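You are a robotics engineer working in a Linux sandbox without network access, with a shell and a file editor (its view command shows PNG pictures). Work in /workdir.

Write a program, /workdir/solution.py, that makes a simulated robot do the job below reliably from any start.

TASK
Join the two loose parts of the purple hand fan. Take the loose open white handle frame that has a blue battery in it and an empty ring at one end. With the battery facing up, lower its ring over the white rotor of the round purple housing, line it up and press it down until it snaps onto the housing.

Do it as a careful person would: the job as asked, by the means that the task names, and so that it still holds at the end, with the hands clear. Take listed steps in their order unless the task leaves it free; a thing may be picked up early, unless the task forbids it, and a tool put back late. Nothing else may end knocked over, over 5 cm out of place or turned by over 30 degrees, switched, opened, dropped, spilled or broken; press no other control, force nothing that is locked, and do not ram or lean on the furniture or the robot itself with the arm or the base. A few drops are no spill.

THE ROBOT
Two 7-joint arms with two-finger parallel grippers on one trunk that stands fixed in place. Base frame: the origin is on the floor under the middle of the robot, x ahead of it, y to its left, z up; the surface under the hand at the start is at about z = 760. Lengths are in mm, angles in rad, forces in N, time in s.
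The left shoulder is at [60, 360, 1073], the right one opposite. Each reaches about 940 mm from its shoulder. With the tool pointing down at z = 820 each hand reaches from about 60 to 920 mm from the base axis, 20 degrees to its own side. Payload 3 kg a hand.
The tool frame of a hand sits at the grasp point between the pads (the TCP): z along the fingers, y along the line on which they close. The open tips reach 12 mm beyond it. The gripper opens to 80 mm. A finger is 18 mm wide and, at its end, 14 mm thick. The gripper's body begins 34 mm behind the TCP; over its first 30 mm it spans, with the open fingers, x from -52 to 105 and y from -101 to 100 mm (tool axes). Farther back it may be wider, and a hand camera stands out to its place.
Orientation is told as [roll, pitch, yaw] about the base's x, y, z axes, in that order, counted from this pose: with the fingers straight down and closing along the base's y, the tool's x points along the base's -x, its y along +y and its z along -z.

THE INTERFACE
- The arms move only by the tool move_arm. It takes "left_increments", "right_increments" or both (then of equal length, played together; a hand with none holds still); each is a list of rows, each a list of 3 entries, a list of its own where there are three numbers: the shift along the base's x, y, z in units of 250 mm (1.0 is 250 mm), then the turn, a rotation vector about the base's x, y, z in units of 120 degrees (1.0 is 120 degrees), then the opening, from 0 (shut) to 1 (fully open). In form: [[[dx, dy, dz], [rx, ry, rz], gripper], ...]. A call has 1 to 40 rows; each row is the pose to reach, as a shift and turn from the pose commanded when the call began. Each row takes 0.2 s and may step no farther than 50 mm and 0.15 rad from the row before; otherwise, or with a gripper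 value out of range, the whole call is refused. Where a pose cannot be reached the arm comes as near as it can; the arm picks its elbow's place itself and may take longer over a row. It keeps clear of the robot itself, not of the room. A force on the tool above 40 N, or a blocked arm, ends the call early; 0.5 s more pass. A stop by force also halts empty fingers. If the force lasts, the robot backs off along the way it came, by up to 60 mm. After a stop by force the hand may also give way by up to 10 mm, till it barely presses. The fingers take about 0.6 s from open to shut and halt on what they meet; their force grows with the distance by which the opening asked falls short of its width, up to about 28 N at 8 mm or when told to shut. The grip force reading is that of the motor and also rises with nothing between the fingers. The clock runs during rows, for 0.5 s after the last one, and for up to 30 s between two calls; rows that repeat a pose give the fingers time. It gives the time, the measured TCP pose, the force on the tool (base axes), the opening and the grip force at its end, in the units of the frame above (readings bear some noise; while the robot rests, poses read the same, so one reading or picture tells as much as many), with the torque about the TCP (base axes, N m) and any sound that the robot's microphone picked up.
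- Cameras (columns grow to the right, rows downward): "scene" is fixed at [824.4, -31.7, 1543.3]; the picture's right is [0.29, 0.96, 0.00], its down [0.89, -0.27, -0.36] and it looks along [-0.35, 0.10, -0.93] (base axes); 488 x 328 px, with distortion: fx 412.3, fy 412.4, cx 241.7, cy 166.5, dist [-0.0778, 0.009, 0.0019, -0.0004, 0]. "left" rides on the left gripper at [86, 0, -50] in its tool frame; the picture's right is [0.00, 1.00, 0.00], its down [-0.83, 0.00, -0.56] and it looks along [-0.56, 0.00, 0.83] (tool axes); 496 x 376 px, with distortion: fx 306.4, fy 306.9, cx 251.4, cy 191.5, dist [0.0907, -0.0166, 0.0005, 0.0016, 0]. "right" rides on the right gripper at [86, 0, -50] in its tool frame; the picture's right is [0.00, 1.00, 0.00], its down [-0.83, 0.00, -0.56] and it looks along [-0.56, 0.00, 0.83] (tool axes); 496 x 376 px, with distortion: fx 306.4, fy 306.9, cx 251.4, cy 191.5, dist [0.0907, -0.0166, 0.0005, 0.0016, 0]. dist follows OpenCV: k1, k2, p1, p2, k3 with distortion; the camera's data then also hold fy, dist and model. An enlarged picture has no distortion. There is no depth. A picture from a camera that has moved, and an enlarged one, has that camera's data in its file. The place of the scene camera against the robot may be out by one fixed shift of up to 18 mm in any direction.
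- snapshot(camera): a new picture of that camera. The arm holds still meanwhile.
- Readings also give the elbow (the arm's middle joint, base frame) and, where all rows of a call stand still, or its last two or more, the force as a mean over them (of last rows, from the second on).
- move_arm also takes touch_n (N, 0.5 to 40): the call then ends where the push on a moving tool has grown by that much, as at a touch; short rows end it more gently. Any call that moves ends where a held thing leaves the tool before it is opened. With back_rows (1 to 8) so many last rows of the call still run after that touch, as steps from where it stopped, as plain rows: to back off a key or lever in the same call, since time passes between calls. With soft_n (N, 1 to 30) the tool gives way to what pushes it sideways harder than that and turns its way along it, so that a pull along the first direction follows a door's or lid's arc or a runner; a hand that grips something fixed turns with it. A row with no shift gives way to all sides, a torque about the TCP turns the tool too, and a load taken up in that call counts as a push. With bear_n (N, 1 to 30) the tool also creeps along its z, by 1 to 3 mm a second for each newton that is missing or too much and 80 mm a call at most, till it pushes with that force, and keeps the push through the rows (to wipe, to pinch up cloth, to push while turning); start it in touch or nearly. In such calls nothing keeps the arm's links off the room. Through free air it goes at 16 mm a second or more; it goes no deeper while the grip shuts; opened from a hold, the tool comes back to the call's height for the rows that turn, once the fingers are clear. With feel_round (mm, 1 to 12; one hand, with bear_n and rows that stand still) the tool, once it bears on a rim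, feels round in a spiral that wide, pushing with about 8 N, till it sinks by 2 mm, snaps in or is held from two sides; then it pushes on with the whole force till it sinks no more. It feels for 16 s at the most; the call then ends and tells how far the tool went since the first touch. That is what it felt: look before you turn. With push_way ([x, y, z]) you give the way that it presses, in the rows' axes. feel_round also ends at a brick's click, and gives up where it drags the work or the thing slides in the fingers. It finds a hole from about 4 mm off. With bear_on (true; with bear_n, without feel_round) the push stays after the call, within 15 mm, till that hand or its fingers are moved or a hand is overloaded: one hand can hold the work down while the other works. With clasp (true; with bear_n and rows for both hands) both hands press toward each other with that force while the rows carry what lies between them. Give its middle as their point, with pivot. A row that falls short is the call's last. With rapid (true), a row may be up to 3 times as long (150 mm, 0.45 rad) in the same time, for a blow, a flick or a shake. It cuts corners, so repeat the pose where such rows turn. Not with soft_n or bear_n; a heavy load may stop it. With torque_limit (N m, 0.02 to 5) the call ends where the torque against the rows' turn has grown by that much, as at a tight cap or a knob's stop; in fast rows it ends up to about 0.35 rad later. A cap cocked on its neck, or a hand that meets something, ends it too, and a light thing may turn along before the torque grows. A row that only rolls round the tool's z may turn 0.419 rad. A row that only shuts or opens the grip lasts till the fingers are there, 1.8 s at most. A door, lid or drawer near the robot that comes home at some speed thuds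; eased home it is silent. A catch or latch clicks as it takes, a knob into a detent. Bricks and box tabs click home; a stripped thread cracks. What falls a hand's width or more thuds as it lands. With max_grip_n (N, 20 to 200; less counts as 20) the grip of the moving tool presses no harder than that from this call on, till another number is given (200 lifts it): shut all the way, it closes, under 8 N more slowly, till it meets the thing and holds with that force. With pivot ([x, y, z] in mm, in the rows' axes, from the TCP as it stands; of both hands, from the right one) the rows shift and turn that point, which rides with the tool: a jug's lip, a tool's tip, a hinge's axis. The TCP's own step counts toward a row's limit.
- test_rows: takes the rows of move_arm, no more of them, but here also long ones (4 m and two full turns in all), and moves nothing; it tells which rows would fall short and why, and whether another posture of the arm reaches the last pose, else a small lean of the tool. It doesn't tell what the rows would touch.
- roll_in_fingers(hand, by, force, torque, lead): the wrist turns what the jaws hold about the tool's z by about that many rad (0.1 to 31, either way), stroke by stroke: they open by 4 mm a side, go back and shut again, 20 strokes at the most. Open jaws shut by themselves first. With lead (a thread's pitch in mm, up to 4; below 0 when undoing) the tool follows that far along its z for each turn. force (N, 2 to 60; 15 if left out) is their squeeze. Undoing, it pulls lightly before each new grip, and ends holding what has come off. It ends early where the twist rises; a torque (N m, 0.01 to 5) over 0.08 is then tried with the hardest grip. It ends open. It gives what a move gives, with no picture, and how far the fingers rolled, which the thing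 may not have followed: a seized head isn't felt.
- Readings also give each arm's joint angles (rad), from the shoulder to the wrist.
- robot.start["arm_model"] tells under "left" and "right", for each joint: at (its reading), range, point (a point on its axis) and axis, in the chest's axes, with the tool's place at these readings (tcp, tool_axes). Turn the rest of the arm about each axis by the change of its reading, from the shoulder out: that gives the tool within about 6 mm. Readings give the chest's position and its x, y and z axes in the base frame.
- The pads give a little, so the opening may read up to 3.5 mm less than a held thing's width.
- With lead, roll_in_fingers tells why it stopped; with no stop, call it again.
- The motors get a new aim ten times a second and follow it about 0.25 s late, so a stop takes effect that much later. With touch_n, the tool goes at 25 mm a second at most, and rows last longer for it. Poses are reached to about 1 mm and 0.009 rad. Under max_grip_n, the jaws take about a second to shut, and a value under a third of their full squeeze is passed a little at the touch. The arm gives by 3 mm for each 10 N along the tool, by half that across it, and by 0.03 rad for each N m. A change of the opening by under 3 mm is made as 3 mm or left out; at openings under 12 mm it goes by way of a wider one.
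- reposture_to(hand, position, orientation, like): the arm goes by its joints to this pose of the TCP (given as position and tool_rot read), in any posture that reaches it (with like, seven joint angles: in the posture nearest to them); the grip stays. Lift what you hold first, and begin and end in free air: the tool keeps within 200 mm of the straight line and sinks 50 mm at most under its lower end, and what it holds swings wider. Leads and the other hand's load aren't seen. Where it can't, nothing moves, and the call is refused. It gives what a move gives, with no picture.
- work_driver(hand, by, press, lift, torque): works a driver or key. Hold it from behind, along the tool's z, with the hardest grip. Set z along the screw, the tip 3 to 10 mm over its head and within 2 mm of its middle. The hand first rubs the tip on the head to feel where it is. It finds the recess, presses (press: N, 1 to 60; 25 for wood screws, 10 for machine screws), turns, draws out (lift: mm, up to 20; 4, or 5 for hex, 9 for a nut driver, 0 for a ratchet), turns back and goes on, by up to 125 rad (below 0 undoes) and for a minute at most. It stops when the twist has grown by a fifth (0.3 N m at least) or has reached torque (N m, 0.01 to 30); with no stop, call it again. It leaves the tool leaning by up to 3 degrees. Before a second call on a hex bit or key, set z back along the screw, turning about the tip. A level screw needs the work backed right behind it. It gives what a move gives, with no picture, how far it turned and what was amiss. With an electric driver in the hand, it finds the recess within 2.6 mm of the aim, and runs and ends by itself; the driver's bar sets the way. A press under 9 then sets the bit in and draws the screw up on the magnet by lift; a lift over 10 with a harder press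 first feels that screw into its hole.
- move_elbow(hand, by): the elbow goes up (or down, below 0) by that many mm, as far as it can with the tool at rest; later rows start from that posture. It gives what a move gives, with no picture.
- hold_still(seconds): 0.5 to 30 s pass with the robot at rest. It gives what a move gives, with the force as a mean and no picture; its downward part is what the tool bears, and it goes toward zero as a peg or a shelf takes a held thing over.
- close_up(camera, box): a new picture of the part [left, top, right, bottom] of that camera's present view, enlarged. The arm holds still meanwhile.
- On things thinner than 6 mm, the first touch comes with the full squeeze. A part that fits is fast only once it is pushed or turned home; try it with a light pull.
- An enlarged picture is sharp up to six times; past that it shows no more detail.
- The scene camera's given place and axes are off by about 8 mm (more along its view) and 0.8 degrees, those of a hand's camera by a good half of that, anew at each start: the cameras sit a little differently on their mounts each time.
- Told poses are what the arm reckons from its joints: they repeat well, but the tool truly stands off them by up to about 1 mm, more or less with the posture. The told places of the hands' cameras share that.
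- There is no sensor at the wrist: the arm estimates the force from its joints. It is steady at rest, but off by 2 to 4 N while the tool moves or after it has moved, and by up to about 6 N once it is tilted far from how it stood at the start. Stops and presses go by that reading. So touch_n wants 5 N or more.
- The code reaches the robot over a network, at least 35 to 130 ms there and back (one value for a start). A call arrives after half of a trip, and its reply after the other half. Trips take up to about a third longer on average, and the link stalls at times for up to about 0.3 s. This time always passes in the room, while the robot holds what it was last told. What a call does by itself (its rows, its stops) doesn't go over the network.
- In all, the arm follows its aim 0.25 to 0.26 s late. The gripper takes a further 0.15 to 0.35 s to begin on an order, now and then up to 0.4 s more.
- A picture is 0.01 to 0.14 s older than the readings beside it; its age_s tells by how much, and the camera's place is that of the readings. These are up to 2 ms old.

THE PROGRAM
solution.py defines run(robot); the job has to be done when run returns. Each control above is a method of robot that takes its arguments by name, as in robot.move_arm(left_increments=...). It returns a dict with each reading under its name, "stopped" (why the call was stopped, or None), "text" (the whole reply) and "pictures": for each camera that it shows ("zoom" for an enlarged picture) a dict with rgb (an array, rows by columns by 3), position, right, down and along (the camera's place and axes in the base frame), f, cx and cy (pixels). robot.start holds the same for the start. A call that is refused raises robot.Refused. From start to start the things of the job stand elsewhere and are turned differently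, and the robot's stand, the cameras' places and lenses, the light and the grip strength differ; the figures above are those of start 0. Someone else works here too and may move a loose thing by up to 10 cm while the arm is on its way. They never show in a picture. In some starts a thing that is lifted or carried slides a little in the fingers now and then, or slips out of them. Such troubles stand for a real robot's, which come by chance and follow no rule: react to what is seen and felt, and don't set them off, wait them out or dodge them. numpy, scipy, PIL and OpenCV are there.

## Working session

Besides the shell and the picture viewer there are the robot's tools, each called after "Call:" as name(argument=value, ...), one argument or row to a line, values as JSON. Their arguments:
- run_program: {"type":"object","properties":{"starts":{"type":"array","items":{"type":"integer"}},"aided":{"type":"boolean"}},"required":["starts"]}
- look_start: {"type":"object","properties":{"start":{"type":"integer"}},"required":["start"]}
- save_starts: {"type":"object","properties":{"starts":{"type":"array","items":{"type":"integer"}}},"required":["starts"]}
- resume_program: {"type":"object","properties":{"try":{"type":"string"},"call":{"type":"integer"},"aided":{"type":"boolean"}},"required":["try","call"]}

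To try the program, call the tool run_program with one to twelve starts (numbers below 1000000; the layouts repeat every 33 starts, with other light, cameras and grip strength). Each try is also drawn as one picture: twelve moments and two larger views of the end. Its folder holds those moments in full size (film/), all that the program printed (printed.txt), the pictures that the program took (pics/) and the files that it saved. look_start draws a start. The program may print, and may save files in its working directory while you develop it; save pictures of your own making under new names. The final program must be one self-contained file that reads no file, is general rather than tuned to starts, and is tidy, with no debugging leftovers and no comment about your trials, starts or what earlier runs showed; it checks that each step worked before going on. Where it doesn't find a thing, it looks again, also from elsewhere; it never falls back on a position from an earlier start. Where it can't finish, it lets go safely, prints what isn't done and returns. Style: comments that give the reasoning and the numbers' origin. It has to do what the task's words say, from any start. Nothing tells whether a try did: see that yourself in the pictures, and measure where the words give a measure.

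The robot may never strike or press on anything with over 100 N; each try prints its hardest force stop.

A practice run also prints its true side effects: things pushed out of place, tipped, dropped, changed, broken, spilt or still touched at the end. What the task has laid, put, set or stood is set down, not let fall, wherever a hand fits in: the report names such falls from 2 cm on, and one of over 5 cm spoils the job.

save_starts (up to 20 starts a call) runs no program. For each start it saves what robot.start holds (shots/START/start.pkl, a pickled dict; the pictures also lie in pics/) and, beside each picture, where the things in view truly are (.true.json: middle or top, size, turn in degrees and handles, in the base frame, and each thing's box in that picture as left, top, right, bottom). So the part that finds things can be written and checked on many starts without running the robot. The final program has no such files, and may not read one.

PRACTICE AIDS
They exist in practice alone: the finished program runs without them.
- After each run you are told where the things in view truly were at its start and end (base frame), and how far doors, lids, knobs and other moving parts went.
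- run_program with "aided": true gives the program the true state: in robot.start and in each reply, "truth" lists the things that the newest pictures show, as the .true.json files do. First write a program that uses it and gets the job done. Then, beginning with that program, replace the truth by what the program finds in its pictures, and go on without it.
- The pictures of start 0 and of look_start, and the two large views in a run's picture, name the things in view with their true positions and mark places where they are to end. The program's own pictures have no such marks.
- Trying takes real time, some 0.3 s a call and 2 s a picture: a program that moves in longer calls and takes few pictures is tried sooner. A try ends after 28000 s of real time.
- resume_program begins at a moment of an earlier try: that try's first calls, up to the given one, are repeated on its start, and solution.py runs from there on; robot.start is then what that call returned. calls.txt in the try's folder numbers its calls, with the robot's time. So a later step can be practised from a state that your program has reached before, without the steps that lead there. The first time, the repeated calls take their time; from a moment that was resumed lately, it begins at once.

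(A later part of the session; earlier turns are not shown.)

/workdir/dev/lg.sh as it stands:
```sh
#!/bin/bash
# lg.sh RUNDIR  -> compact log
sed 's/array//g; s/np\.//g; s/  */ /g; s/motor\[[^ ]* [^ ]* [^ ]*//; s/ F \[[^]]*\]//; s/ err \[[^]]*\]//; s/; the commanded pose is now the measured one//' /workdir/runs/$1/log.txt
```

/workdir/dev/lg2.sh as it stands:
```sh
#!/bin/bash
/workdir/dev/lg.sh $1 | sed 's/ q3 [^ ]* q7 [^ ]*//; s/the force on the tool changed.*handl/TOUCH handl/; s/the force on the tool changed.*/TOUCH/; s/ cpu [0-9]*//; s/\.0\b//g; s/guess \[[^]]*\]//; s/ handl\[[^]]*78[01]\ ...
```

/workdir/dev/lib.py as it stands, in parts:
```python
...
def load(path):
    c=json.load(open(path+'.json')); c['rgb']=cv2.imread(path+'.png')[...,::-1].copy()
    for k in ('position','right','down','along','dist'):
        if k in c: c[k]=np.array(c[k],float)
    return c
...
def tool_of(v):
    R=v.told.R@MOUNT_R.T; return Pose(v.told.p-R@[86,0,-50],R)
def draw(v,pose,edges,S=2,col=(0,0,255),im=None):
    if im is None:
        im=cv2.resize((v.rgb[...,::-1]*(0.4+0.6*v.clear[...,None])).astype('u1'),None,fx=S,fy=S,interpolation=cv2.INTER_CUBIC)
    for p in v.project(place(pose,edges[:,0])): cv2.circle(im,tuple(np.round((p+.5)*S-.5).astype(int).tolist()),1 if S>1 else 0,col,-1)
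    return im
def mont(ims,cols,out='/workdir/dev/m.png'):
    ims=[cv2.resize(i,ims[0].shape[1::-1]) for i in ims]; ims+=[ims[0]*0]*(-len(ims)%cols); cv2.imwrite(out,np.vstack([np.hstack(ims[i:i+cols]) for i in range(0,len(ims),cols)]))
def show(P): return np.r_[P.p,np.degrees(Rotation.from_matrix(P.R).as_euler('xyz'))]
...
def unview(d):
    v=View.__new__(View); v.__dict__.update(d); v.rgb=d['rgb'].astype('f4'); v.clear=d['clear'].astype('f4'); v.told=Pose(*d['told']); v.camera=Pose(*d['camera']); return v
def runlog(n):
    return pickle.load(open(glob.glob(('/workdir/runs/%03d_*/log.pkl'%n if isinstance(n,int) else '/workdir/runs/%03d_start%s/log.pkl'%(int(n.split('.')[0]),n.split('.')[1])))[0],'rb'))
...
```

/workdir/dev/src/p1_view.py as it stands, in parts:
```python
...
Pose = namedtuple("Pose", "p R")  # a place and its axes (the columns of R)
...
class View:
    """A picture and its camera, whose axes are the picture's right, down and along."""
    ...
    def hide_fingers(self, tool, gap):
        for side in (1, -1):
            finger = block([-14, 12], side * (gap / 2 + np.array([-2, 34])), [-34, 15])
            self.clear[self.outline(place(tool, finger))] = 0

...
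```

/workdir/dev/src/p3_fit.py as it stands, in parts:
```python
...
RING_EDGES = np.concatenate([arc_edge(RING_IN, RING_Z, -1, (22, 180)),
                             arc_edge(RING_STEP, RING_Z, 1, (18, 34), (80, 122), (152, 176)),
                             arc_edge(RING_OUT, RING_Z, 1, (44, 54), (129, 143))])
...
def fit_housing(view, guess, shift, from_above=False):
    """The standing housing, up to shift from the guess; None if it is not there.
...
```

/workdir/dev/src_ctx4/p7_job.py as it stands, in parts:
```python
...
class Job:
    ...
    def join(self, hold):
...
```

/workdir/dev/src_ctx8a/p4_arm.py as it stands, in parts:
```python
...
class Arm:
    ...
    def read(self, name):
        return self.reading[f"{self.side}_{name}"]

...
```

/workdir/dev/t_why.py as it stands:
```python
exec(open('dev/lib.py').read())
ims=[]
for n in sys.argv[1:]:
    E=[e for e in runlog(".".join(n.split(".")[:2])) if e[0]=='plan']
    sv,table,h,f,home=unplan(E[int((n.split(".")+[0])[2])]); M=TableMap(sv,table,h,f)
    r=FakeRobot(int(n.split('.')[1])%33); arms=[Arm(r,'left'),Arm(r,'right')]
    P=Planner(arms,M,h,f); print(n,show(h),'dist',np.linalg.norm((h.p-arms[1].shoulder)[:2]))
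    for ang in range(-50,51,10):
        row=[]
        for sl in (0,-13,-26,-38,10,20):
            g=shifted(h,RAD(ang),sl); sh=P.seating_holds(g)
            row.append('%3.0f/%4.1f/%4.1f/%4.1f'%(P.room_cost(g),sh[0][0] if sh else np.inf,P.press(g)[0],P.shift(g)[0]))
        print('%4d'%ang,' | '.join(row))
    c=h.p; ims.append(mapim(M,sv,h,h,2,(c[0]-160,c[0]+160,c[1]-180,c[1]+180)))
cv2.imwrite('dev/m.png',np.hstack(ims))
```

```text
truly, parts that move: fan rotor turns from 0 (shut) to 360 (open) degrees: 0 at the start, -0.4 to 0 on the way, -0.4 at the end; long carton flap turns from 0 (shut) to 180 (open) degrees: 215.6 at the start, 215.6 to 215.6 on the way, 215.6 at the end; fan rotor turns from 0 (shut) to 360 (open) degrees: 0 at the start, -0.4 to 0 on the way, -0.4 at the end; fan rotor turns from 0 (shut) to 360 (open) degrees: -0 at the start, -0 to -0 on the way, -0 at the end; fan button slides from 0 (shut) to 1 (open) mm: -0 at the start, -0 to -0 on the way, -0 at the end; outer carton flap turns from 0 (shut) to 180 (open) degrees: 213.6 at the start, 213.6 to 213.6 on the way, 213.6 at the end; driver lever turns from 0 (shut) to 7 (open) degrees: -0 at the start, -0 to -0 on the way, -0 at the end; fan rotor turns from 0 (shut) to 360 (open) degrees: -0.4 at the start, -0.4 to -0.4 on the way, -0.4 at the end
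Trouble: the left arm was stopped: stopped in row 7 (left hand): the held thing left the tool; the commanded pose is now the measured one.
Trouble: the right arm was stopped: stopped in row 5 (right hand): the held thing left the tool; the commanded pose is now the measured one.
The frame is snapped onto the housing.

start 97: the program did not end by itself; ended at 22 s after 11 calls; force stops 0; side effects: none; picture: runs/033_start97/film.png
truly, at the start (base frame, mm): motor housing middle [580.0, -165.0, 773.0], turned 59.0 degrees; fan rotor middle [580.0, -165.0, 793.0], turned to 0.0 degrees (shut 0.0, open 360.0); motor lead middle [618.0, -180.0, 775.0]; square hanging loop middle [629.0, -226.0, 761.0], turned 159.0 degrees; cooling plate middle [579.0, -211.0, 762.0], turned -7.0 degrees; cooling plate lead middle [579.0, -198.0, 765.0]; motor plug middle [640.0, -174.0, 763.0], turned 47.0 degrees; battery cell middle [768.0, 38.0, 772.0], turned -135.0 degrees; screw tray middle [670.0, -408.0, 773.0], turned -129.0 degrees; screw tray middle [745.0, -360.0, 773.0], turned -131.0 degrees; handle frame middle [793.0, 14.0, 771.0], turned -135.0 degrees; small screw middle [529.0, -442.0, 761.0], turned -109.0 degrees; small screw middle [536.0, -452.0, 761.0], turned 28.0 degrees; small screw middle [552.0, -456.0, 761.0], turned -94.0 degrees; small screw middle [530.0, -451.0, 761.0], turned 71.0 degrees; small screw middle [544.0, -457.0, 761.0], turned -67.0 degrees
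truly, at the end (base frame, mm): motor housing middle [580.0, -165.0, 773.0], turned 59.0 degrees; fan rotor middle [580.0, -165.0, 793.0], turned to 0.0 degrees (shut 0.0, open 360.0); motor lead middle [618.0, -180.0, 775.0]; cooling plate lead middle [579.0, -198.0, 765.0]; cooling plate middle [579.0, -211.0, 762.0], turned -7.0 degrees; motor plug middle [640.0, -174.0, 763.0], turned 47.0 degrees; square hanging loop middle [629.0, -226.0, 761.0], turned 159.0 degrees; round hanging loop middle [835.0, -112.0, 769.0], turned -115.0 degrees; screw tray middle [745.0, -360.0, 773.0], turned -131.0 degrees; battery cell middle [768.0, 38.0, 772.0], turned -135.0 degrees; screw tray middle [670.0, -408.0, 773.0], turned -129.0 degrees; handle frame middle [793.0, 14.0, 771.0], turned -135.0 degrees; handle frame middle [914.0, -150.0, 781.0], turned -115.0 degrees; rear shell middle [914.0, -150.0, 793.0], turned -115.0 degrees; cooling plate middle [949.0, -134.0, 762.0], turned -153.0 degrees; fan rotor middle [960.0, -171.0, 796.0], turned to -0.0 degrees (shut 0.0, open 360.0)
truly, parts that move: fan rotor turns from 0 (shut) to 360 (open) degrees: 0 at the start, 0 to 0 on the way, 0 at the end; fan button slides from 0 (shut) to 1 (open) mm: -0 at the start, -0 to -0 on the way, -0 at the end; long carton flap turns from 0 (shut) to 180 (open) degrees: 215.6 at the start, 215.6 to 215.6 on the way, 215.6 at the end; direction slide slides from 0 (shut) to 6 (open) mm: 0 at the start, 0 to 0 on the way, 0 at the end; fan rotor turns from 0 (shut) to 360 (open) degrees: 0 at the start, 0 to 0 on the way, 0 at the end; fan rotor turns from 0 (shut) to 360 (open) degrees: -0 at the start, -0 to -0 on the way, -0 at the end

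start 98: the program ran to its end; ended at 98 s after 49 calls; force stops 0; side effects: none; picture: runs/033_start98/film.png
truly, at the start (base frame, mm): motor housing middle [494.0, 279.0, 773.0], turned -18.0 degrees; small screw middle [607.0, 21.0, 761.0], turned 61.0 degrees; small screw middle [628.0, 9.0, 761.0], turned 81.0 degrees; small screw middle [637.0, 12.0, 761.0], turned -64.0 degrees; small screw middle [635.0, 7.0, 761.0], turned -78.0 degrees; small screw middle [644.0, 6.0, 761.0], turned 116.0 degrees; small screw middle [663.0, 18.0, 761.0], turned -49.0 degrees; small screw middle [635.0, -3.0, 761.0], turned -73.0 degrees; small screw middle [622.0, -7.0, 761.0], turned -114.0 degrees; small screw middle [654.0, 6.0, 761.0], turned -173.0 degrees; screw tray middle [712.0, 135.0, 773.0], turned -84.0 degrees; small screw middle [647.0, -2.0, 761.0], turned 22.0 degrees; small screw middle [650.0, -5.0, 761.0], turned -165.0 degrees; small screw middle [643.0, -11.0, 761.0], turned 160.0 degrees; small screw middle [651.0, -8.0, 761.0], turned 19.0 degrees; small screw middle [631.0, -18.0, 761.0], turned 81.0 degrees
truly, at the end (base frame, mm): motor housing middle [494.0, 278.0, 776.0], turned -16.0 degrees; rear shell middle [599.0, -548.0, 779.0], turned -92.0 degrees; fan rotor middle [636.0, -470.0, 796.0], turned to 0.0 degrees (shut 0.0, open 360.0); packed fan box middle [575.0, -655.0, 799.0], turned -90.0 degrees; motor lead middle [602.0, -473.0, 787.0]; motor plug middle [593.0, -465.0, 784.0], turned -88.0 degrees; battery cell middle [551.0, -473.0, 777.0], turned -88.0 degrees; handle frame middle [586.0, -472.0, 781.0], turned -88.0 degrees; rear shell middle [702.0, 491.0, 793.0], turned -70.0 degrees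; round hanging loop middle [620.0, 461.0, 769.0], turned -70.0 degrees; open hand fan middle [638.0, -470.0, 776.0], turned -88.0 degrees; handle frame middle [702.0, 491.0, 781.0], turned -70.0 degrees; rear shell middle [586.0, -367.0, 793.0], turned -93.0 degrees; fan rotor middle [749.0, 508.0, 796.0], turned to -0.0 degrees (shut 0.0, open 360.0); fan button middle [599.0, -385.0, 780.0], slid to -0.0 (shut 0.0, open 1.0); fan rotor middle [636.0, -370.0, 796.0], turned to -0.0 degrees (shut 0.0, open 360.0)
truly, parts that move: fan rotor turns from 0 (shut) to 360 (open) degrees: 0 at the start, -0.2 to 0.1 on the way, -0.1 at the end; fan button slides from 0 (shut) to 1 (open) mm: -0 at the start, -0 to -0 on the way, -0 at the end; fan rotor turns from 0 (shut) to 360 (open) degrees: 0 at the start, 0 to 0 on the way, 0 at the end; fan rotor turns from 0 (shut) to 360 (open) degrees: -0 at the start, -0 to -0 on the way, -0 at the end; fan rotor turns from 0 (shut) to 360 (open) degrees: -0.1 at the start, -0.1 to -0.1 on the way, -0.1 at the end; fan rotor turns from 0 (shut) to 360 (open) degrees: 0 at the start, 0 to 0 on the way, 0 at the end; fan rotor turns from 0 (shut) to 360 (open) degrees: -0 at the start, -0 to -0 on the way, -0 at the end
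The frame is snapped onto the housing.

start 99: the program ran to its end; ended at 264 s after 108 calls; force stops 0; side effects: none; picture: runs/033_start99/film.png
truly, at the start (base frame, mm): motor housing middle [682.0, -66.0, 773.0], turned 59.0 degrees; square hanging loop middle [593.0, -262.0, 761.0], turned 159.0 degrees; small screw middle [479.0, -450.0, 761.0], turned 16.0 degrees; small screw middle [486.0, -473.0, 761.0], turned 36.0 degrees; small screw middle [494.0, -477.0, 761.0], turned -109.0 degrees; small screw middle [490.0, -479.0, 761.0], turned -123.0 degrees; small screw middle [470.0, -480.0, 761.0], turned -159.0 degrees; small screw middle [495.0, -487.0, 761.0], turned 71.0 degrees; small screw middle [500.0, -487.0, 761.0], turned 28.0 degrees; screw tray middle [634.0, -443.0, 773.0], turned -129.0 degrees; small screw middle [482.0, -486.0, 761.0], turned -118.0 degrees; small screw middle [488.0, -488.0, 761.0], turned 50.0 degrees; small screw middle [517.0, -492.0, 761.0], turned -94.0 degrees; small screw middle [502.0, -494.0, 761.0], turned 142.0 degrees; small screw middle [509.0, -493.0, 761.0], turned -67.0 degrees; small screw middle [491.0, -494.0, 761.0], turned -23.0 degrees
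truly, at the end (base frame, mm): motor housing middle [696.0, -71.0, 776.0], turned 31.0 degrees; driver bit middle [504.0, -595.0, 778.0], turned to 0.0 degrees (shut 0.0, open 360.0); small screw middle [521.0, -524.0, 761.0], turned -149.0 degrees; small screw middle [521.0, -517.0, 761.0], turned 141.0 degrees; small screw middle [526.0, -507.0, 761.0], turned -124.0 degrees; small screw middle [519.0, -503.0, 761.0], turned 91.0 degrees; screw tray middle [634.0, -443.0, 773.0], turned -129.0 degrees; electric screwdriver middle [405.0, -546.0, 778.0], turned -116.0 degrees; screw tray middle [709.0, -396.0, 773.0], turned -131.0 degrees; air speed tester middle [457.0, -821.0, 778.0], turned -135.0 degrees; square hanging loop middle [593.0, -262.0, 761.0], turned 159.0 degrees; rear shell middle [748.0, 563.0, 663.0], turned -45.0 degrees; rear shell middle [772.0, 516.0, 663.0], turned 135.0 degrees; rear shell middle [822.0, 493.0, 663.0], turned -44.0 degrees; long carton flap middle [664.0, 336.0, 648.0], turned to 215.6 degrees (shut 0.0, open 180.0)
truly, parts that move: fan rotor turns from 0 (shut) to 360 (open) degrees: 0 at the start, 0 to 0 on the way, 0 at the end; fan button slides from 0 (shut) to 1 (open) mm: -0 at the start, -0 to -0 on the way, -0 at the end; fan rotor turns from 0 (shut) to 360 (open) degrees: -0 at the start, -0 to -0 on the way, -0 at the end; long carton flap turns from 0 (shut) to 180 (open) degrees: 215.6 at the start, 215.6 to 215.6 on the way, 215.6 at the end; fan rotor turns from 0 (shut) to 360 (open) degrees: 0 at the start, 0 to 0 on the way, 0 at the end; outer carton flap turns from 0 (shut) to 180 (open) degrees: 213.6 at the start, 213.6 to 213.6 on the way, 213.6 at the end; fan rotor turns from 0 (shut) to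 360 (open) degrees: 0 at the start, 0 to 0 on the way, 0 at the end; fan rotor turns from 0 (shut) to 360 (open) degrees: 0 at the start, 0 to 0 on the way, 0 at the end
Trouble: the right arm was stopped: stopped in row 4 (right hand): the held thing left the tool; the commanded pose is now the measured one.
The frame is snapped onto the housing.

start 100: the program ran to its end; ended at 202 s after 85 calls; force stops 0; side effects: none; picture: runs/033_start100/film.png
truly, at the start (base frame, mm): motor housing middle [829.0, -251.0, 773.0], turned 176.0 degrees; small screw middle [514.0, -414.0, 761.0], turned 16.0 degrees; battery cell middle [768.0, 38.0, 772.0], turned -135.0 degrees; square hanging loop middle [629.0, -226.0, 761.0], turned 159.0 degrees; small screw middle [521.0, -438.0, 761.0], turned 36.0 degrees; small screw middle [529.0, -442.0, 761.0], turned -109.0 degrees; small screw middle [525.0, -444.0, 761.0], turned -123.0 degrees; small screw middle [530.0, -451.0, 761.0], turned 71.0 degrees; small screw middle [505.0, -445.0, 761.0], turned -159.0 degrees; screw tray middle [670.0, -408.0, 773.0], turned -129.0 degrees; small screw middle [523.0, -453.0, 761.0], turned 50.0 degrees; small screw middle [518.0, -451.0, 761.0], turned -118.0 degrees; small screw middle [552.0, -456.0, 761.0], turned -94.0 degrees; small screw middle [537.0, -458.0, 761.0], turned 142.0 degrees; small screw middle [527.0, -458.0, 761.0], turned -23.0 degrees; small screw middle [538.0, -464.0, 761.0], turned -6.0 degrees
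truly, at the end (base frame, mm): motor housing middle [824.0, -263.0, 776.0], turned -163.0 degrees; driver bit middle [539.0, -559.0, 778.0], turned to 0.0 degrees (shut 0.0, open 360.0); driver lever middle [448.0, -515.0, 802.0], turned to -0.0 degrees (shut 0.0, open 7.0); small screw middle [556.0, -489.0, 761.0], turned -149.0 degrees; small screw middle [556.0, -482.0, 761.0], turned 141.0 degrees; small screw middle [561.0, -472.0, 761.0], turned -124.0 degrees; small screw middle [554.0, -468.0, 761.0], turned 91.0 degrees; small screw middle [545.0, -469.0, 761.0], turned 81.0 degrees; small screw middle [532.0, -471.0, 761.0], turned -166.0 degrees; small screw middle [538.0, -464.0, 761.0], turned -6.0 degrees; small screw middle [552.0, -456.0, 761.0], turned -94.0 degrees; small screw middle [544.0, -457.0, 761.0], turned -67.0 degrees; small screw middle [537.0, -458.0, 761.0], turned 142.0 degrees; small screw middle [536.0, -452.0, 761.0], turned 28.0 degrees; electric screwdriver middle [440.0, -510.0, 778.0], turned -116.0 degrees; screw tray middle [670.0, -408.0, 773.0], turned -129.0 degrees
truly, parts that move: fan rotor turns from 0 (shut) to 360 (open) degrees: 0 at the start, 0 to 0 on the way, 0 at the end; fan rotor turns from 0 (shut) to 360 (open) degrees: -0 at the start, -0 to -0 on the way, -0 at the end; fan button slides from 0 (shut) to 1 (open) mm: -0 at the start, -0 to -0 on the way, -0 at the end; long carton flap turns from 0 (shut) to 180 (open) degrees: 215.6 at the start, 215.6 to 215.6 on the way, 215.6 at the end; fan rotor turns from 0 (shut) to 360 (open) degrees: 0 at the start, -1.2 to 0 on the way, -1.2 at the end; fan rotor turns from 0 (shut) to 360 (open) degrees: -0 at the start, -0 to -0 on the way, -0 at the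 end; fan rotor turns from 0 (shut) to 360 (open) degrees: -0 at the start, -0 to -0 on the way, -0 at the end; driver bit turns from 0 (shut) to 360 (open) degrees: 0 at the start, 0 to 0 on the way, 0 at the end
The frame is snapped onto the housing.

start 101: the program ran to its end; ended at 190 s after 82 calls; force stops 0; side effects: none; picture: runs/033_start101/film.png
truly, at the start (base frame, mm): motor housing middle [595.0, -324.0, 773.0], turned 68.0 degrees; direction slide middle [393.0, -487.0, 799.0], slid to 0.0 (shut 0.0, open 6.0); small screw middle [515.0, -414.0, 761.0], turned 16.0 degrees; fan rotor middle [595.0, -324.0, 793.0], turned to 0.0 degrees (shut 0.0, open 360.0); driver lever middle [448.0, -514.0, 802.0], turned to -0.0 degrees (shut 0.0, open 7.0); small screw middle [505.0, -445.0, 761.0], turned -159.0 degrees; small screw middle [521.0, -438.0, 761.0], turned 36.0 degrees; small screw middle [504.0, -459.0, 761.0], turned 36.0 degrees; small screw middle [518.0, -462.0, 761.0], turned 115.0 degrees; electric screwdriver middle [440.0, -510.0, 778.0], turned -116.0 degrees; small screw middle [527.0, -458.0, 761.0], turned -23.0 degrees; small screw middle [536.0, -452.0, 761.0], turned 28.0 degrees; small screw middle [527.0, -463.0, 761.0], turned 150.0 degrees; small screw middle [515.0, -471.0, 761.0], turned -162.0 degrees; small screw middle [526.0, -466.0, 761.0], turned -26.0 degrees; small screw middle [524.0, -472.0, 761.0], turned 126.0 degrees
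truly, at the end (base frame, mm): motor housing middle [577.0, -321.0, 776.0], turned 108.0 degrees; driver bit middle [539.0, -559.0, 778.0], turned to 0.0 degrees (shut 0.0, open 360.0); driver lever middle [448.0, -514.0, 802.0], turned to -0.0 degrees (shut 0.0, open 7.0); small screw middle [556.0, -489.0, 761.0], turned -149.0 degrees; small screw middle [556.0, -482.0, 761.0], turned 141.0 degrees; small screw middle [562.0, -472.0, 761.0], turned -124.0 degrees; small screw middle [554.0, -468.0, 761.0], turned 91.0 degrees; small screw middle [545.0, -469.0, 761.0], turned 81.0 degrees; small screw middle [552.0, -456.0, 761.0], turned -94.0 degrees; small screw middle [544.0, -457.0, 761.0], turned -67.0 degrees; electric screwdriver middle [440.0, -510.0, 778.0], turned -116.0 degrees; screw tray middle [670.0, -408.0, 773.0], turned -129.0 degrees; fan rotor middle [579.0, -320.0, 796.0], turned to -0.2 degrees (shut 0.0, open 360.0); cooling plate middle [599.0, -356.0, 762.0], turned 7.0 degrees; cooling plate lead middle [598.0, -343.0, 767.0]; air speed tester middle [492.0, -786.0, 778.0], turned -135.0 degrees
truly, parts that move: direction slide slides from 0 (shut) to 6 (open) mm: 0 at the start, 0 to 0 on the way, 0 at the end; fan rotor turns from 0 (shut) to 360 (open) degrees: 0 at the start, -0.2 to 0 on the way, -0.2 at the end; driver lever turns from 0 (shut) to 7 (open) degrees: -0 at the start, -0 to -0 on the way, -0 at the end; driver bit turns from 0 (shut) to 360 (open) degrees: 0 at the start, 0 to 0 on the way, 0 at the end; long carton flap turns from 0 (shut) to 180 (open) degrees: 215.6 at the start, 215.6 to 215.6 on the way, 215.6 at the end; fan rotor turns from 0 (shut) to 360 (open) degrees: 0 at the start, 0 to 0 on the way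, 0 at the end; fan rotor turns from 0 (shut) to 360 (open) degrees: -0 at the start, -0 to -0 on the way, -0 at the end; fan button slides from 0 (shut) to 1 (open) mm: -0 at the start, -0 to -0 on the way, -0 at the end
The frame is snapped onto the housing.
```

```bash
cd /workdir; ls -la runs/033_start97; cat runs/033_start97/printed.txt; cat runs/033_start97/calls.txt | cut -c1-200; cat runs/033_start97/log.txt | cut -c1-200
```

```text
total 1176
drwxr-xr-x   4 agent agent    4096 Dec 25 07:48 .
drwxr-xr-x 134 agent agent    4096 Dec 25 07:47 ..
-rw-r--r--   1 agent agent     193 Jan  1  1970 calls.txt
drwxr-xr-x   2 agent agent    4096 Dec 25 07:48 film
-rw-r--r--   1 agent agent 1088943 Jan  1  1970 film.png
-rw-r--r--   1 agent agent     973 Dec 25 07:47 log.txt
drwxr-xr-x   2 agent agent    4096 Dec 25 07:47 pics
-rw-r--r--   1 agent agent       0 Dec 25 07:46 printed.txt
-rw-r--r--   1 agent agent   87877 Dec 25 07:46 solution.py
1 4.3 s move_arm
2 6.2 s move_arm
3 6.2 s snapshot
4 7.5 s move_arm
5 7.6 s snapshot
6 8.8 s move_arm
7 8.8 s snapshot
8 11.2 s move_arm
9 11.3 s close_up
10 21.8 s move_arm
11 21.8 s close_up
look_round t None cpu 0
survey t None cpu 1
     move l 12 [ 576.93  548.01 1030.  ] [20.  0.] err [0.27 0.19 0.1 ] F [0.8, 0.3, -1.4] gap 79.9 q3 -0.195 q7 -0.01    
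     move r 6 [ 615.11 -148.   1070.38] [-0.   34.14] err [-0.81 -0.2  -0.08] F [0.2, -0.4, -0.1] gap 79.9 q3 0.138 q7 0.353    
     move r 3 [ 590.63 -202.78 1070.38] [-0.   34.14] err [-0.43 -0.02 -0.18] F [0.5, -0.3, 0.4] gap 79.9 q3 0.113 q7 0.262    
     move r 3 [ 560.34 -123.51 1070.38] [-0.   34.14] err [-0.34  0.41 -0.08] F [-0.5, 0.3, 1.0] gap 79.9 q3 0.164 q7 0.391    
inspect_housing t 8.8 cpu 1
     move r 8 [ 623.11 -166.    861.36] [ 0.   34.14] err [-0.11 -0.2   0.34] F [-0.3, -0.3, 1.4] gap 79.9 q3 0.112 q7 0.269    
   fit_housing guess [ 580. -166.  760.    0.    0.    0.] -> (array([ 581.51, -164.27,  756.72,   -0.  ,    0.  ,  -31.66]), 0.99, 196)
     move r 17 [ 582.2  -157.77  872.4 ] [75. 10.] err [ 0.2  -0.03  0.1 ] F [0.2, -0.7, -0.7] gap 79.9 q3 0.241 q7 -0.681    
```

```bash
cd /workdir; dev/lg2.sh 033_start92 150 | grep -v "^ move.*[0-9] *$" | grep -v "^inspect\|^ learn\|^let_go\|^clear_h\|^ fit_hous\|^ battery\|^ fit_frame" | head -120
```

```text
look_round t None
 PLAN (29.2, 'right', -21, False, None) room 0
pass_frame_on t 49.6
 REST (([ 775.03, -153.27, 760.37, 0. , 0. , 136. ]), 'left', 7, 84)
pick_frame t 49.6
put_frame_down t 101.5
carry t 101.5
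 PLAN (17.2, 'right', -21, True, None) room 0
pick_frame t 110.3
carry t 133.1
 move r 20 [ 772.05 -222.41 830.46] [ 13.4 -21. ] gap 0 stopped in row 11 (right hand): the held thing left the tool 
recover_frame t 138.4
look_round t 145.9
 PLAN (17.2, 'right', -21, True, None) room 0
pick_frame t 168
carry t 186.2
 move r 20 [ 907.16 -260.62 833.13] [ -8.33 -21. ] gap 33 ('ring-h', ([ 0.04, -0.23, 53.9 , -0.32, -0.17, -0.33])) 
 move r 1 [ 907.16 -260.62 833.13] [ -8.33 -21. ] gap 33 ('ring-h', ([ 0.15, -0.32, 54.6 , -0.32, -0.17, -0.33])) 
lower_ring t 192.1
line_up t 192.1
 fit_held_frame  -> None
 REST (([751.38, -37.79, 760.2 , 0. , 0. , -8.66]), 'right', -21, 56)
put_frame_down t 192.1
carry t 192.1
look_round t 212.5
 PLAN (17.2, 'right', -21, True, None) room 0
pick_frame t 248.2
carry t 269.3
 move r 20 [ 906.64 -261.12 830.51] [ -8.53 -21. ] gap 33 ('ring-h', ([-0.4 , 0.6 , 52.83, 0.11, 0. , -0.34])) 
 move r 2 [ 906.64 -261.12 833.2 ] [ -8.53 -21. ] gap 33 ('ring-h', ([ 0. , -0.05, 55.03, 0. , 0. , -0.38])) 
lower_ring t 275.5
line_up t 275.5
 fit_held_frame  -> None
 REST (([751.26, -22.86, 760.27, 0. , 0. , -8.91]), 'right', -21, 56)
put_frame_down t 275.5
carry t 275.5
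look_round t 296.4
 PLAN (22.7, 'right', -17, True, ('right', ([-9.29, 9.73, 0.09]), 10, 10)) room 112
shift_housing t 335.6
 PLAN (13, 'right', -17, True, None) room 0
pick_frame t 371.4
carry t 382.8
 move r 20 [ 858.89 -222.84 830.09] [ 1.05 -17. ] gap 0 stopped in row 6 (right hand): the held thing left the tool 
recover_frame t 386.6
look_round t 397
 PLAN (13, 'right', -17, True, None) room 0
pick_frame t 437.2
carry t 459.1
 move r 3 [ 898.32 -241.77 832.76] [ 1. -17.] gap 33 ('ring-h', ([-0.1 , 0.62, 54.51, -0. , 0. , -0.06])) 
lower_ring t 465.5
line_up t 465.5
 fit_held_frame  -> (([ 841.67, -243.68, 815.71, -0.11, -0.06, 0.94]), 0.65, 88)
 fit_held_frame  -> None
 REST (([742.67, -42.78, 760.15, 0. , 0. , 0.91]), 'right', -17, 56)
put_frame_down t 468.2
carry t 468.2
look_round t 487.9
 PLAN (13, 'right', -17, True, None) room 0
pick_frame t 523.6
carry t 544.7
 move r 4 [ 898.24 -241.6 832.73] [ 1.14 -17. ] gap 33 ('ring-h', ([-0.45, -0.12, 54.91, 0.11, 0. , -0.23])) 
lower_ring t 551.2
line_up t 551.2
 fit_held_frame  -> None
 REST (([741.81, -42.84, 760.12, 0. , 0. , 0.91]), 'right', -17, 56)
put_frame_down t 551.2
carry t 551.2
look_round t 572.9
 PLAN (13, 'right', -17, True, None) room 0
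pick_frame t 608.4
carry t 629.6
 move r 20 [ 871.94 -228.9 829.54] [ 1.43 -17. ] gap 1.8 stopped in row 5 (right hand): the held thing left the tool 
recover_frame t 633.2
look_round t 643
 PLAN (13, 'right', -17, True, None) room 0
pick_frame t 682.1
carry t 703.8
 move r 20 [ 872.12 -229.15 845.67] [ 1.12 -17. ] gap 0 stopped in row 4 (right hand): the held thing left the tool 
recover_frame t 707.3
look_round t 716.5
 PLAN (13, 'right', -17, True, None) room 0
pick_frame t 753.4
carry t 772.7
 move r 3 [ 898.07 -241.48 832.66] [ 1.17 -17. ] gap 33 ('ring-h', ([ 0.44, 0.16, 55.1 , 0. , 0. , 0.04])) 
lower_ring t 779
line_up t 779
 fit_held_frame  -> None
 REST (([742.62, -42.54, 760.05, 0. , 0. , 1.21]), 'right', -17, 56)
put_frame_down t 779
carry t 779
look_round t 800.4
 PLAN (13, 'right', -17, True, None) room 0
pick_frame t 839.9
carry t 862.2
 move r 20 [ 871.99 -229.1 830.18] [ 1.13 -17. ] gap 0 stopped in row 7 (right hand): the held thing left the tool 
end t 869.8
```

```bash
cd /workdir; ls runs/033_start97/pics | tail -8; cat > dev/t_crash.py <<'E'
exec(open('dev/lib.py').read())
import resource,time
pics=sorted(glob.glob('runs/033_start97/pics/*zoom.png')); print(pics)
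vs=[View(load(p[:-4]),'right') for p in pics]
for v in vs: v.hide_fingers(tool_of(v),79.9); print(v.rgb.shape)
t=time.time()
f=fit_housing(vs[0],Pose(np.array([580.,-166,760]),np.eye(3)),17,True); print(show(f.pose),time.time()-t,resource.getrusage(0).ru_maxrss/1e3); t=time.time()
g=fit_housing(vs[1],f.pose,15); print(g and show(g.pose),time.time()-t,resource.getrusage(0).ru_maxrss/1e3)
E
python dev/t_crash.py; free -m; nproc; cat /sys/fs/cgroup/memory.max /sys/fs/cgroup/memory.peak /sys/fs/cgroup/memory.events 2>/dev/null; dmesg 2>/dev/null | tail -5
```

```text
006_right.json
006_right.png
008_right.json
008_right.png
011_zoom.json
011_zoom.png
014_zoom.json
014_zoom.png
['runs/033_start97/pics/011_zoom.png', 'runs/033_start97/pics/014_zoom.png']
(375, 496, 3)
(375, 496, 3)
[ 581.51 -164.27  756.72   -0.      0.    -31.66] 5.920425653457642 518.332
[ 578.8  -163.55  757.8    -0.01   -0.02  -31.66] 3.6330814361572266 700.816
               total        used        free      shared  buff/cache   available
Mem:            3984         404        3122          13         685        3579
Swap:              0           0           0
2
```

```bash
cd /workdir; cat dev/t_fits.py; python - <<'E'
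exec(open('dev/lib.py').read())
L=runlog('33.92'); print([(i,e[4] and (round(e[4][1],2),e[4][2])) for i,e in enumerate(L) if e[0]=='fit_held_frame'])
ims=[]
for e in L:
    if e[0]=='fit_held_frame':
        v=unview(e[1]); ims.append(draw(v,Pose(*e[2]),RING_EDGES,1))
mont(ims,3)
E
```

```text
exec(open('dev/lib.py').read())
n=sys.argv[1]; L=runlog(n)
idx=[int(a) for a in sys.argv[2:]]
if not idx:
    for i,e in enumerate(L): print(i,e[0],'' if e[0]=='plan' else e[4] and (show(Pose(*e[4][0])),round(float(e[4][1]),2),e[4][2]))
ims=[]
for i in idx:
    name,d,g,a,r=L[i]; v=unview(d); E={'fit_housing':HOUSING_EDGES,'fit_frame':FRAME_EDGES,'fit_held_frame':RING_EDGES}[name]
    S=2 if len(idx)<=2 else 1
    im=draw(v,Pose(*g),E,S,(255,0,0))
    if r: im=draw(v,Pose(*r[0]),E,S,(0,0,255),im)
    cv2.putText(im,str(i),(4,16),0,.5,(0,255,255)); ims.append(im)
if ims: mont(ims,min(len(ims),3))
[(14, None), (19, None), (35, (np.float64(0.65), 88)), (38, None), (43, None), (62, None)]
```

View /workdir/dev/m.png

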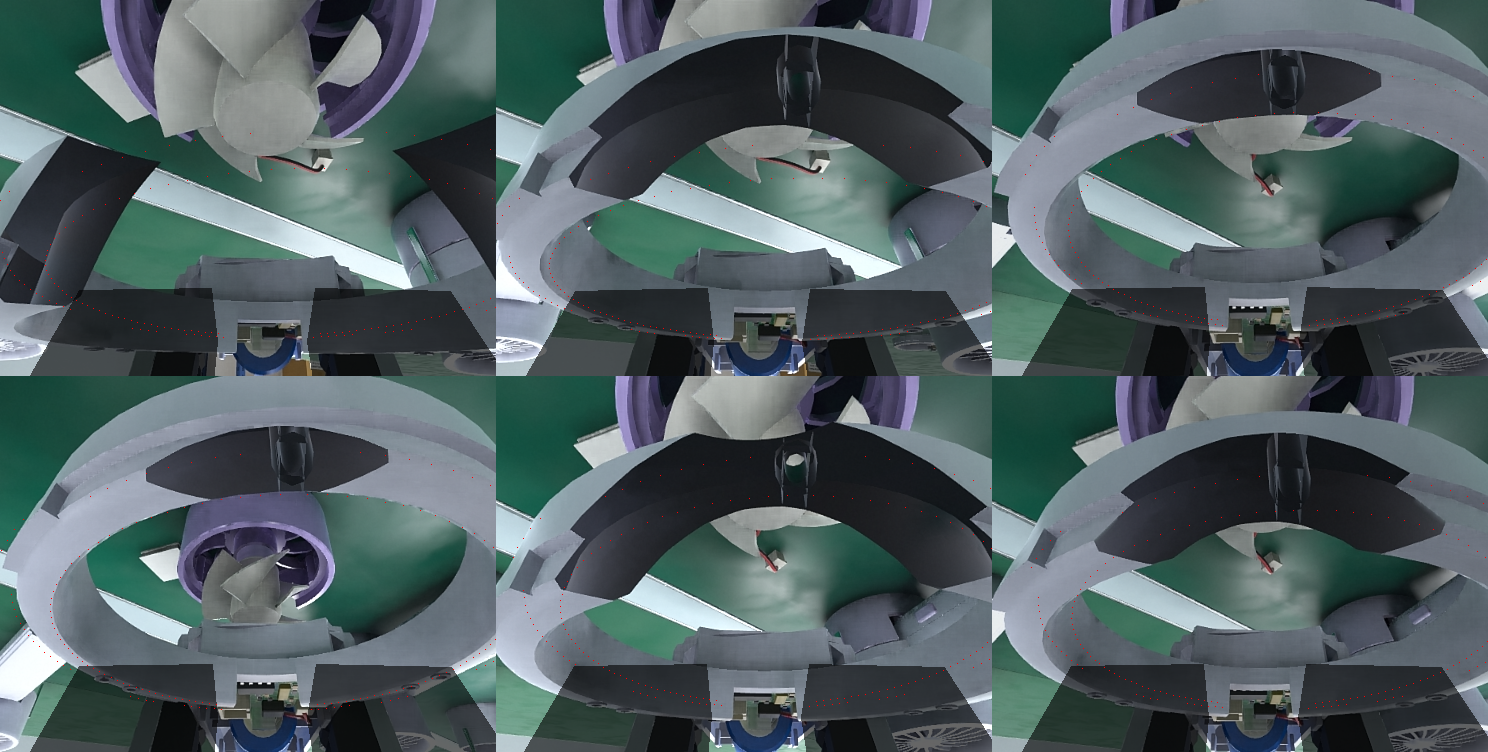

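```bash
cd /workdir; OMP_NUM_THREADS=1 python dev/t_why.py 33.92.0 33.91.0
```

```text
33.92.0 [ 851.35 -252.87  760.37    0.      0.     -8.26] dist 798.3779695174795
 -50 inf/ inf/ 4.1/ inf | inf/ inf/ 3.6/ 2.8 | 112/ inf/ 3.2/ 2.8 |   0/ inf/ 3.0/ 2.8 | inf/ inf/ 4.5/ inf | inf/ inf/ 4.9/ inf
 -40 112/ inf/ 3.0/ 2.8 | 112/ inf/ 3.0/ 2.8 |  12/ inf/ 3.0/ 2.5 |   0/ inf/ 3.0/ 2.1 | 152/ inf/ 3.0/ 2.8 | 152/ inf/ 3.4/ 2.8
 -30  12/ inf/ 3.0/ 2.3 |   0/ inf/ 2.8/ 1.8 |   0/ inf/ 2.8/ 1.6 |   0/ inf/ 2.5/ 1.6 |  12/ inf/ 3.0/ 2.7 |  12/ inf/ 3.0/ 2.8
 -20   0/ inf/ 2.8/ 1.6 |   0/ inf/ 2.4/ 1.6 |   0/ inf/ 1.9/ 1.6 |   0/15.9/ 1.8/ 1.6 |   0/ inf/ 2.8/ 1.7 |   0/ inf/ 2.8/ 2.1
 -10   0/ inf/ 2.1/ 1.6 |   0/15.9/ 1.7/ 1.6 |   0/15.4/ 1.6/ 1.6 |   0/15.0/ 1.6/ 1.6 |   0/ inf/ 2.5/ 1.6 |   0/ inf/ 2.8/ 1.6
   0   0/15.6/ 1.6/ 1.6 |   0/15.1/ 1.6/ 1.6 |   0/11.5/ 1.6/ 1.6 |  12/11.1/ 1.5/ 1.6 |   0/16.1/ 1.6/ 1.6 |   0/ inf/ 2.1/ 1.6
  10   0/14.9/ 1.6/ 1.6 |   0/11.3/ 1.6/ 1.6 |  12/10.8/ 1.2/ 1.6 | inf/10.4/ 0.8/ 1.6 |   0/15.3/ 1.6/ 1.6 |   0/15.8/ 1.6/ 1.6
  20  12/11.2/ 1.6/ 1.6 | inf/10.6/ 1.0/ 1.6 | inf/10.1/ 0.5/ 1.6 | inf/ 7.8/ 0.0/ 1.6 |   0/11.6/ 1.6/ 1.6 |   0/15.1/ 1.6/ 1.6
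  30 inf/10.5/ 1.0/ 1.6 | inf/ 8.1/ 0.4/ 1.6 | inf/ 7.6/ 0.0/ 1.6 | inf/ 7.1/ 0.0/ 1.6 | 152/11.0/ 1.4/ 1.6 |  12/11.5/ 1.6/ 1.6
  40 inf/ 8.0/ 0.4/ 1.6 | inf/ 7.4/ 0.0/ 1.6 | inf/ 6.9/ 0.0/ 1.6 | inf/ 6.5/ 0.0/ 1.6 | inf/10.4/ 0.9/ 1.6 | 152/10.9/ 1.4/ 1.6
  50 inf/ 7.4/ 0.0/ 1.6 | inf/ 6.8/ 0.0/ 1.6 | inf/ 6.3/ 0.0/ 1.6 | inf/ 5.8/ 0.0/ 1.6 | inf/ 7.8/ 0.5/ 1.6 | 152/10.5/ 1.0/ 1.6
33.91.0 [ 844.53 -303.69  760.15    0.      0.   -128.11] dist 786.4739156330467
 -50 inf/ 0.0/ 0.0/ inf | 152/ 0.0/ 0.9/ inf |  12/ 0.0/ 1.3/ inf |   0/ 0.0/ 2.5/ inf | inf/ 0.0/ 0.0/ inf | inf/ 0.0/ 0.0/ inf
 -40 inf/ 0.0/ 0.0/ inf | inf/ 0.0/ 1.3/ inf | 152/ 0.0/ 1.5/ inf |  12/ 0.0/ 2.5/ inf | inf/ 0.0/ 0.0/ inf | inf/ 0.0/ 0.0/ inf
 -30 inf/ 0.0/ 0.0/ inf | inf/ 0.0/ 1.3/ inf | inf/ 0.0/ 2.2/ inf | inf/ 0.0/ 2.7/ inf | inf/ 0.0/ 0.0/ inf | inf/ 0.0/ 0.0/ inf
 -20 inf/ 1.0/ 0.7/ inf | inf/ 1.0/ 1.5/ inf | inf/ 1.1/ 2.7/ inf | 152/ inf/ 2.7/ inf | inf/ 1.0/ 0.2/ inf | inf/ 1.0/ 0.2/ inf
 -10 inf/ 2.4/ 1.0/ inf | inf/ 2.5/ 1.5/ inf | inf/ inf/ 2.7/ inf | 112/ inf/ 2.7/ inf | inf/ 2.4/ 0.2/ inf | inf/ 2.4/ 0.2/ inf
   0 inf/ 2.2/ 1.3/ inf | inf/10.6/ 1.8/ inf | 152/ inf/ 3.7/ inf | inf/ 2.8/ 3.9/ inf | inf/ 2.2/ 0.2/ inf | inf/ 2.2/ 0.2/ inf
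  10 inf/ 0.8/ 1.4/ inf | inf/ 2.2/ 2.5/ inf | inf/ 1.1/ 3.9/ inf | inf/ 2.2/ 6.2/ inf | inf/ 0.8/ 0.2/ inf | inf/ 0.8/ 0.2/ inf
  20 152/ 0.0/ 1.1/ inf | 152/ 0.1/ 3.0/ inf | inf/ 2.2/ 4.6/ inf | inf/ 4.3/ 6.3/ inf | 112/ 0.0/ 0.0/ inf | inf/ 0.0/ 0.0/ inf
  30 inf/ 0.0/ 0.9/ inf | inf/ 1.5/ 3.0/ inf | inf/ 4.9/ 3.6/ inf | inf/ inf/ 5.7/ inf | 152/ 0.0/ 0.0/ inf | inf/ 0.0/ 0.0/ inf
  40 inf/ 0.6/ 0.6/ inf | inf/ 2.7/ 2.5/ inf | inf/ inf/ 4.0/ inf | inf/ inf/ inf/ inf | inf/ 0.0/ 0.0/ inf | inf/ 0.0/ 0.0/ inf
  50 inf/ 1.7/ 0.2/ inf | inf/ inf/ 2.2/ inf | inf/ inf/ 3.5/ inf | inf/ inf/ 5.4/ inf | inf/ 0.1/ 0.0/ inf | inf/ 0.0/ 0.0/ inf
```

View /workdir/dev/m.png

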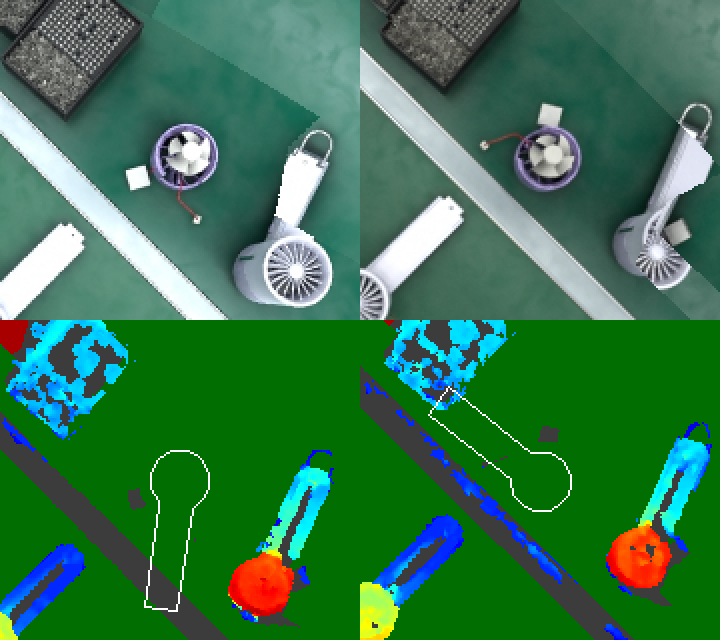

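```bash
cd /workdir; cat > dev/t_slips2.py <<'E'
import glob,re,sys,os,numpy as np
from collections import Counter,defaultdict
S=defaultdict(Counter)
for a in sys.argv[1:]:
  for d in sorted(glob.glob('/workdir/runs/%s'%a)):
    if not os.path.exists(d+'/log.txt'): continue
    L=open(d+'/log.txt').read().split('\n'); ph=None; picks=[]; cur=None; relay=False
    for l in L:
        if l and not l.startswith(' '):
            ph=l.split()[0]
            if ph=='pass_frame_on': relay=True
            if ph in('pick_frame','lay_frame_flat'): cur=dict(relay=relay or ph!='pick_frame',lean=None,out='ok',tilt=0,rows=0); picks.append(cur); relay=False
            if ph=='let_go' or ph=='look_round': cur=None
        if cur is None: continue
        m=re.match(r'\s+move . (\d+) \[[^]]*\] \[\s*(\S+)\s+(\S+)\s*\]',l)
        if m and ph=='carry':
            if cur['lean'] is None: cur['lean']=round(float(m.group(3)))
            if 'left the tool' in l: cur['out']='OUT@%d'%(cur['rows']+int(re.search(r'row (\d+)',l).group(1)))
            cur['rows']+=int(m.group(1))
        elif m and 'left the tool' in l: cur['out']='OUT-'+ph
        if 'fit_held_frame' in l and cur['out']=='ok':
            if 'None' in l: cur['out']='nofit'
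            else:
                v=[float(x) for x in re.search(r'array\(\[([^]]*)\]',l).group(1).split(',')]
                if abs(v[4])>3 and ph=='line_up': cur['out']='tip%.0f'%v[4]
    picks=[p for p in picks if p['lean'] is not None]
    if any(p['out']!='ok' for p in picks): print(os.path.basename(d),' '.join('%s%d:%s'%('R' if p['relay'] else '',p['lean'],p['out']) for p in picks))
    for p in picks: S[('R' if p['relay'] else 'J',p['lean']<-10)][re.sub(r'[-@\d].*','',p['out'])]+=1
for k,v in S.items(): print(k,dict(v))
E
python dev/t_slips2.py '02[6-9]*' '03[23]*'
```

```text
026_start10 7:OUT@9 0:ok
026_start13 R0:OUT@25 R0:OUT@4 R0:ok -13:ok
026_start20 -7:tip4
027_start19 R7:OUT@14 R0:ok 0:tip9
027_start27 14:OUT@23
027_start31 R0:ok 0:tip9
027_start32 -13:tip5 20:ok
028_start26 R0:OUT@24 R0:OUT@4 -17:tip5
028_start27 14:OUT@12 0:ok
028_start32 -13:tip3
029_start67 R0:OUT@4 20:OUT@5 14:ok
029_start69 R20:OUT@19 -7:OUT@8 -7:ok
029_start71 R14:ok 0:tip5
029_start72 0:tip4
029_start73 R0:OUT@8 14:OUT@6 7:tip3
029_start75 0:OUT@6 0:OUT@5 0:ok
032_start78 R7:ok 7:OUT@4 7:ok
032_start79 R0:ok -13:tip5
032_start86 -7:tip7
032_start88 -7:tip7 0:tip7
032_start89 0:tip4
033_start92 R7:ok -21:OUT@11 -21:nofit -21:nofit -17:OUT@6 -17:nofit -17:nofit -17:OUT@5 -17:OUT@4 -17:nofit -17:OUT@7
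033_start95 0:tip5
033_start96 R14:OUT@7 R7:ok 0:OUT@5 0:ok
033_start98 -13:tip4
033_start99 R0:OUT@4 R0:ok 0:tip7
('J', False) {'OUT': 10, 'ok': 37, 'tip': 12}
('R', False) {'OUT': 10, 'ok': 25}
('J', True) {'ok': 1, 'tip': 5, 'OUT': 5, 'nofit': 5}
```

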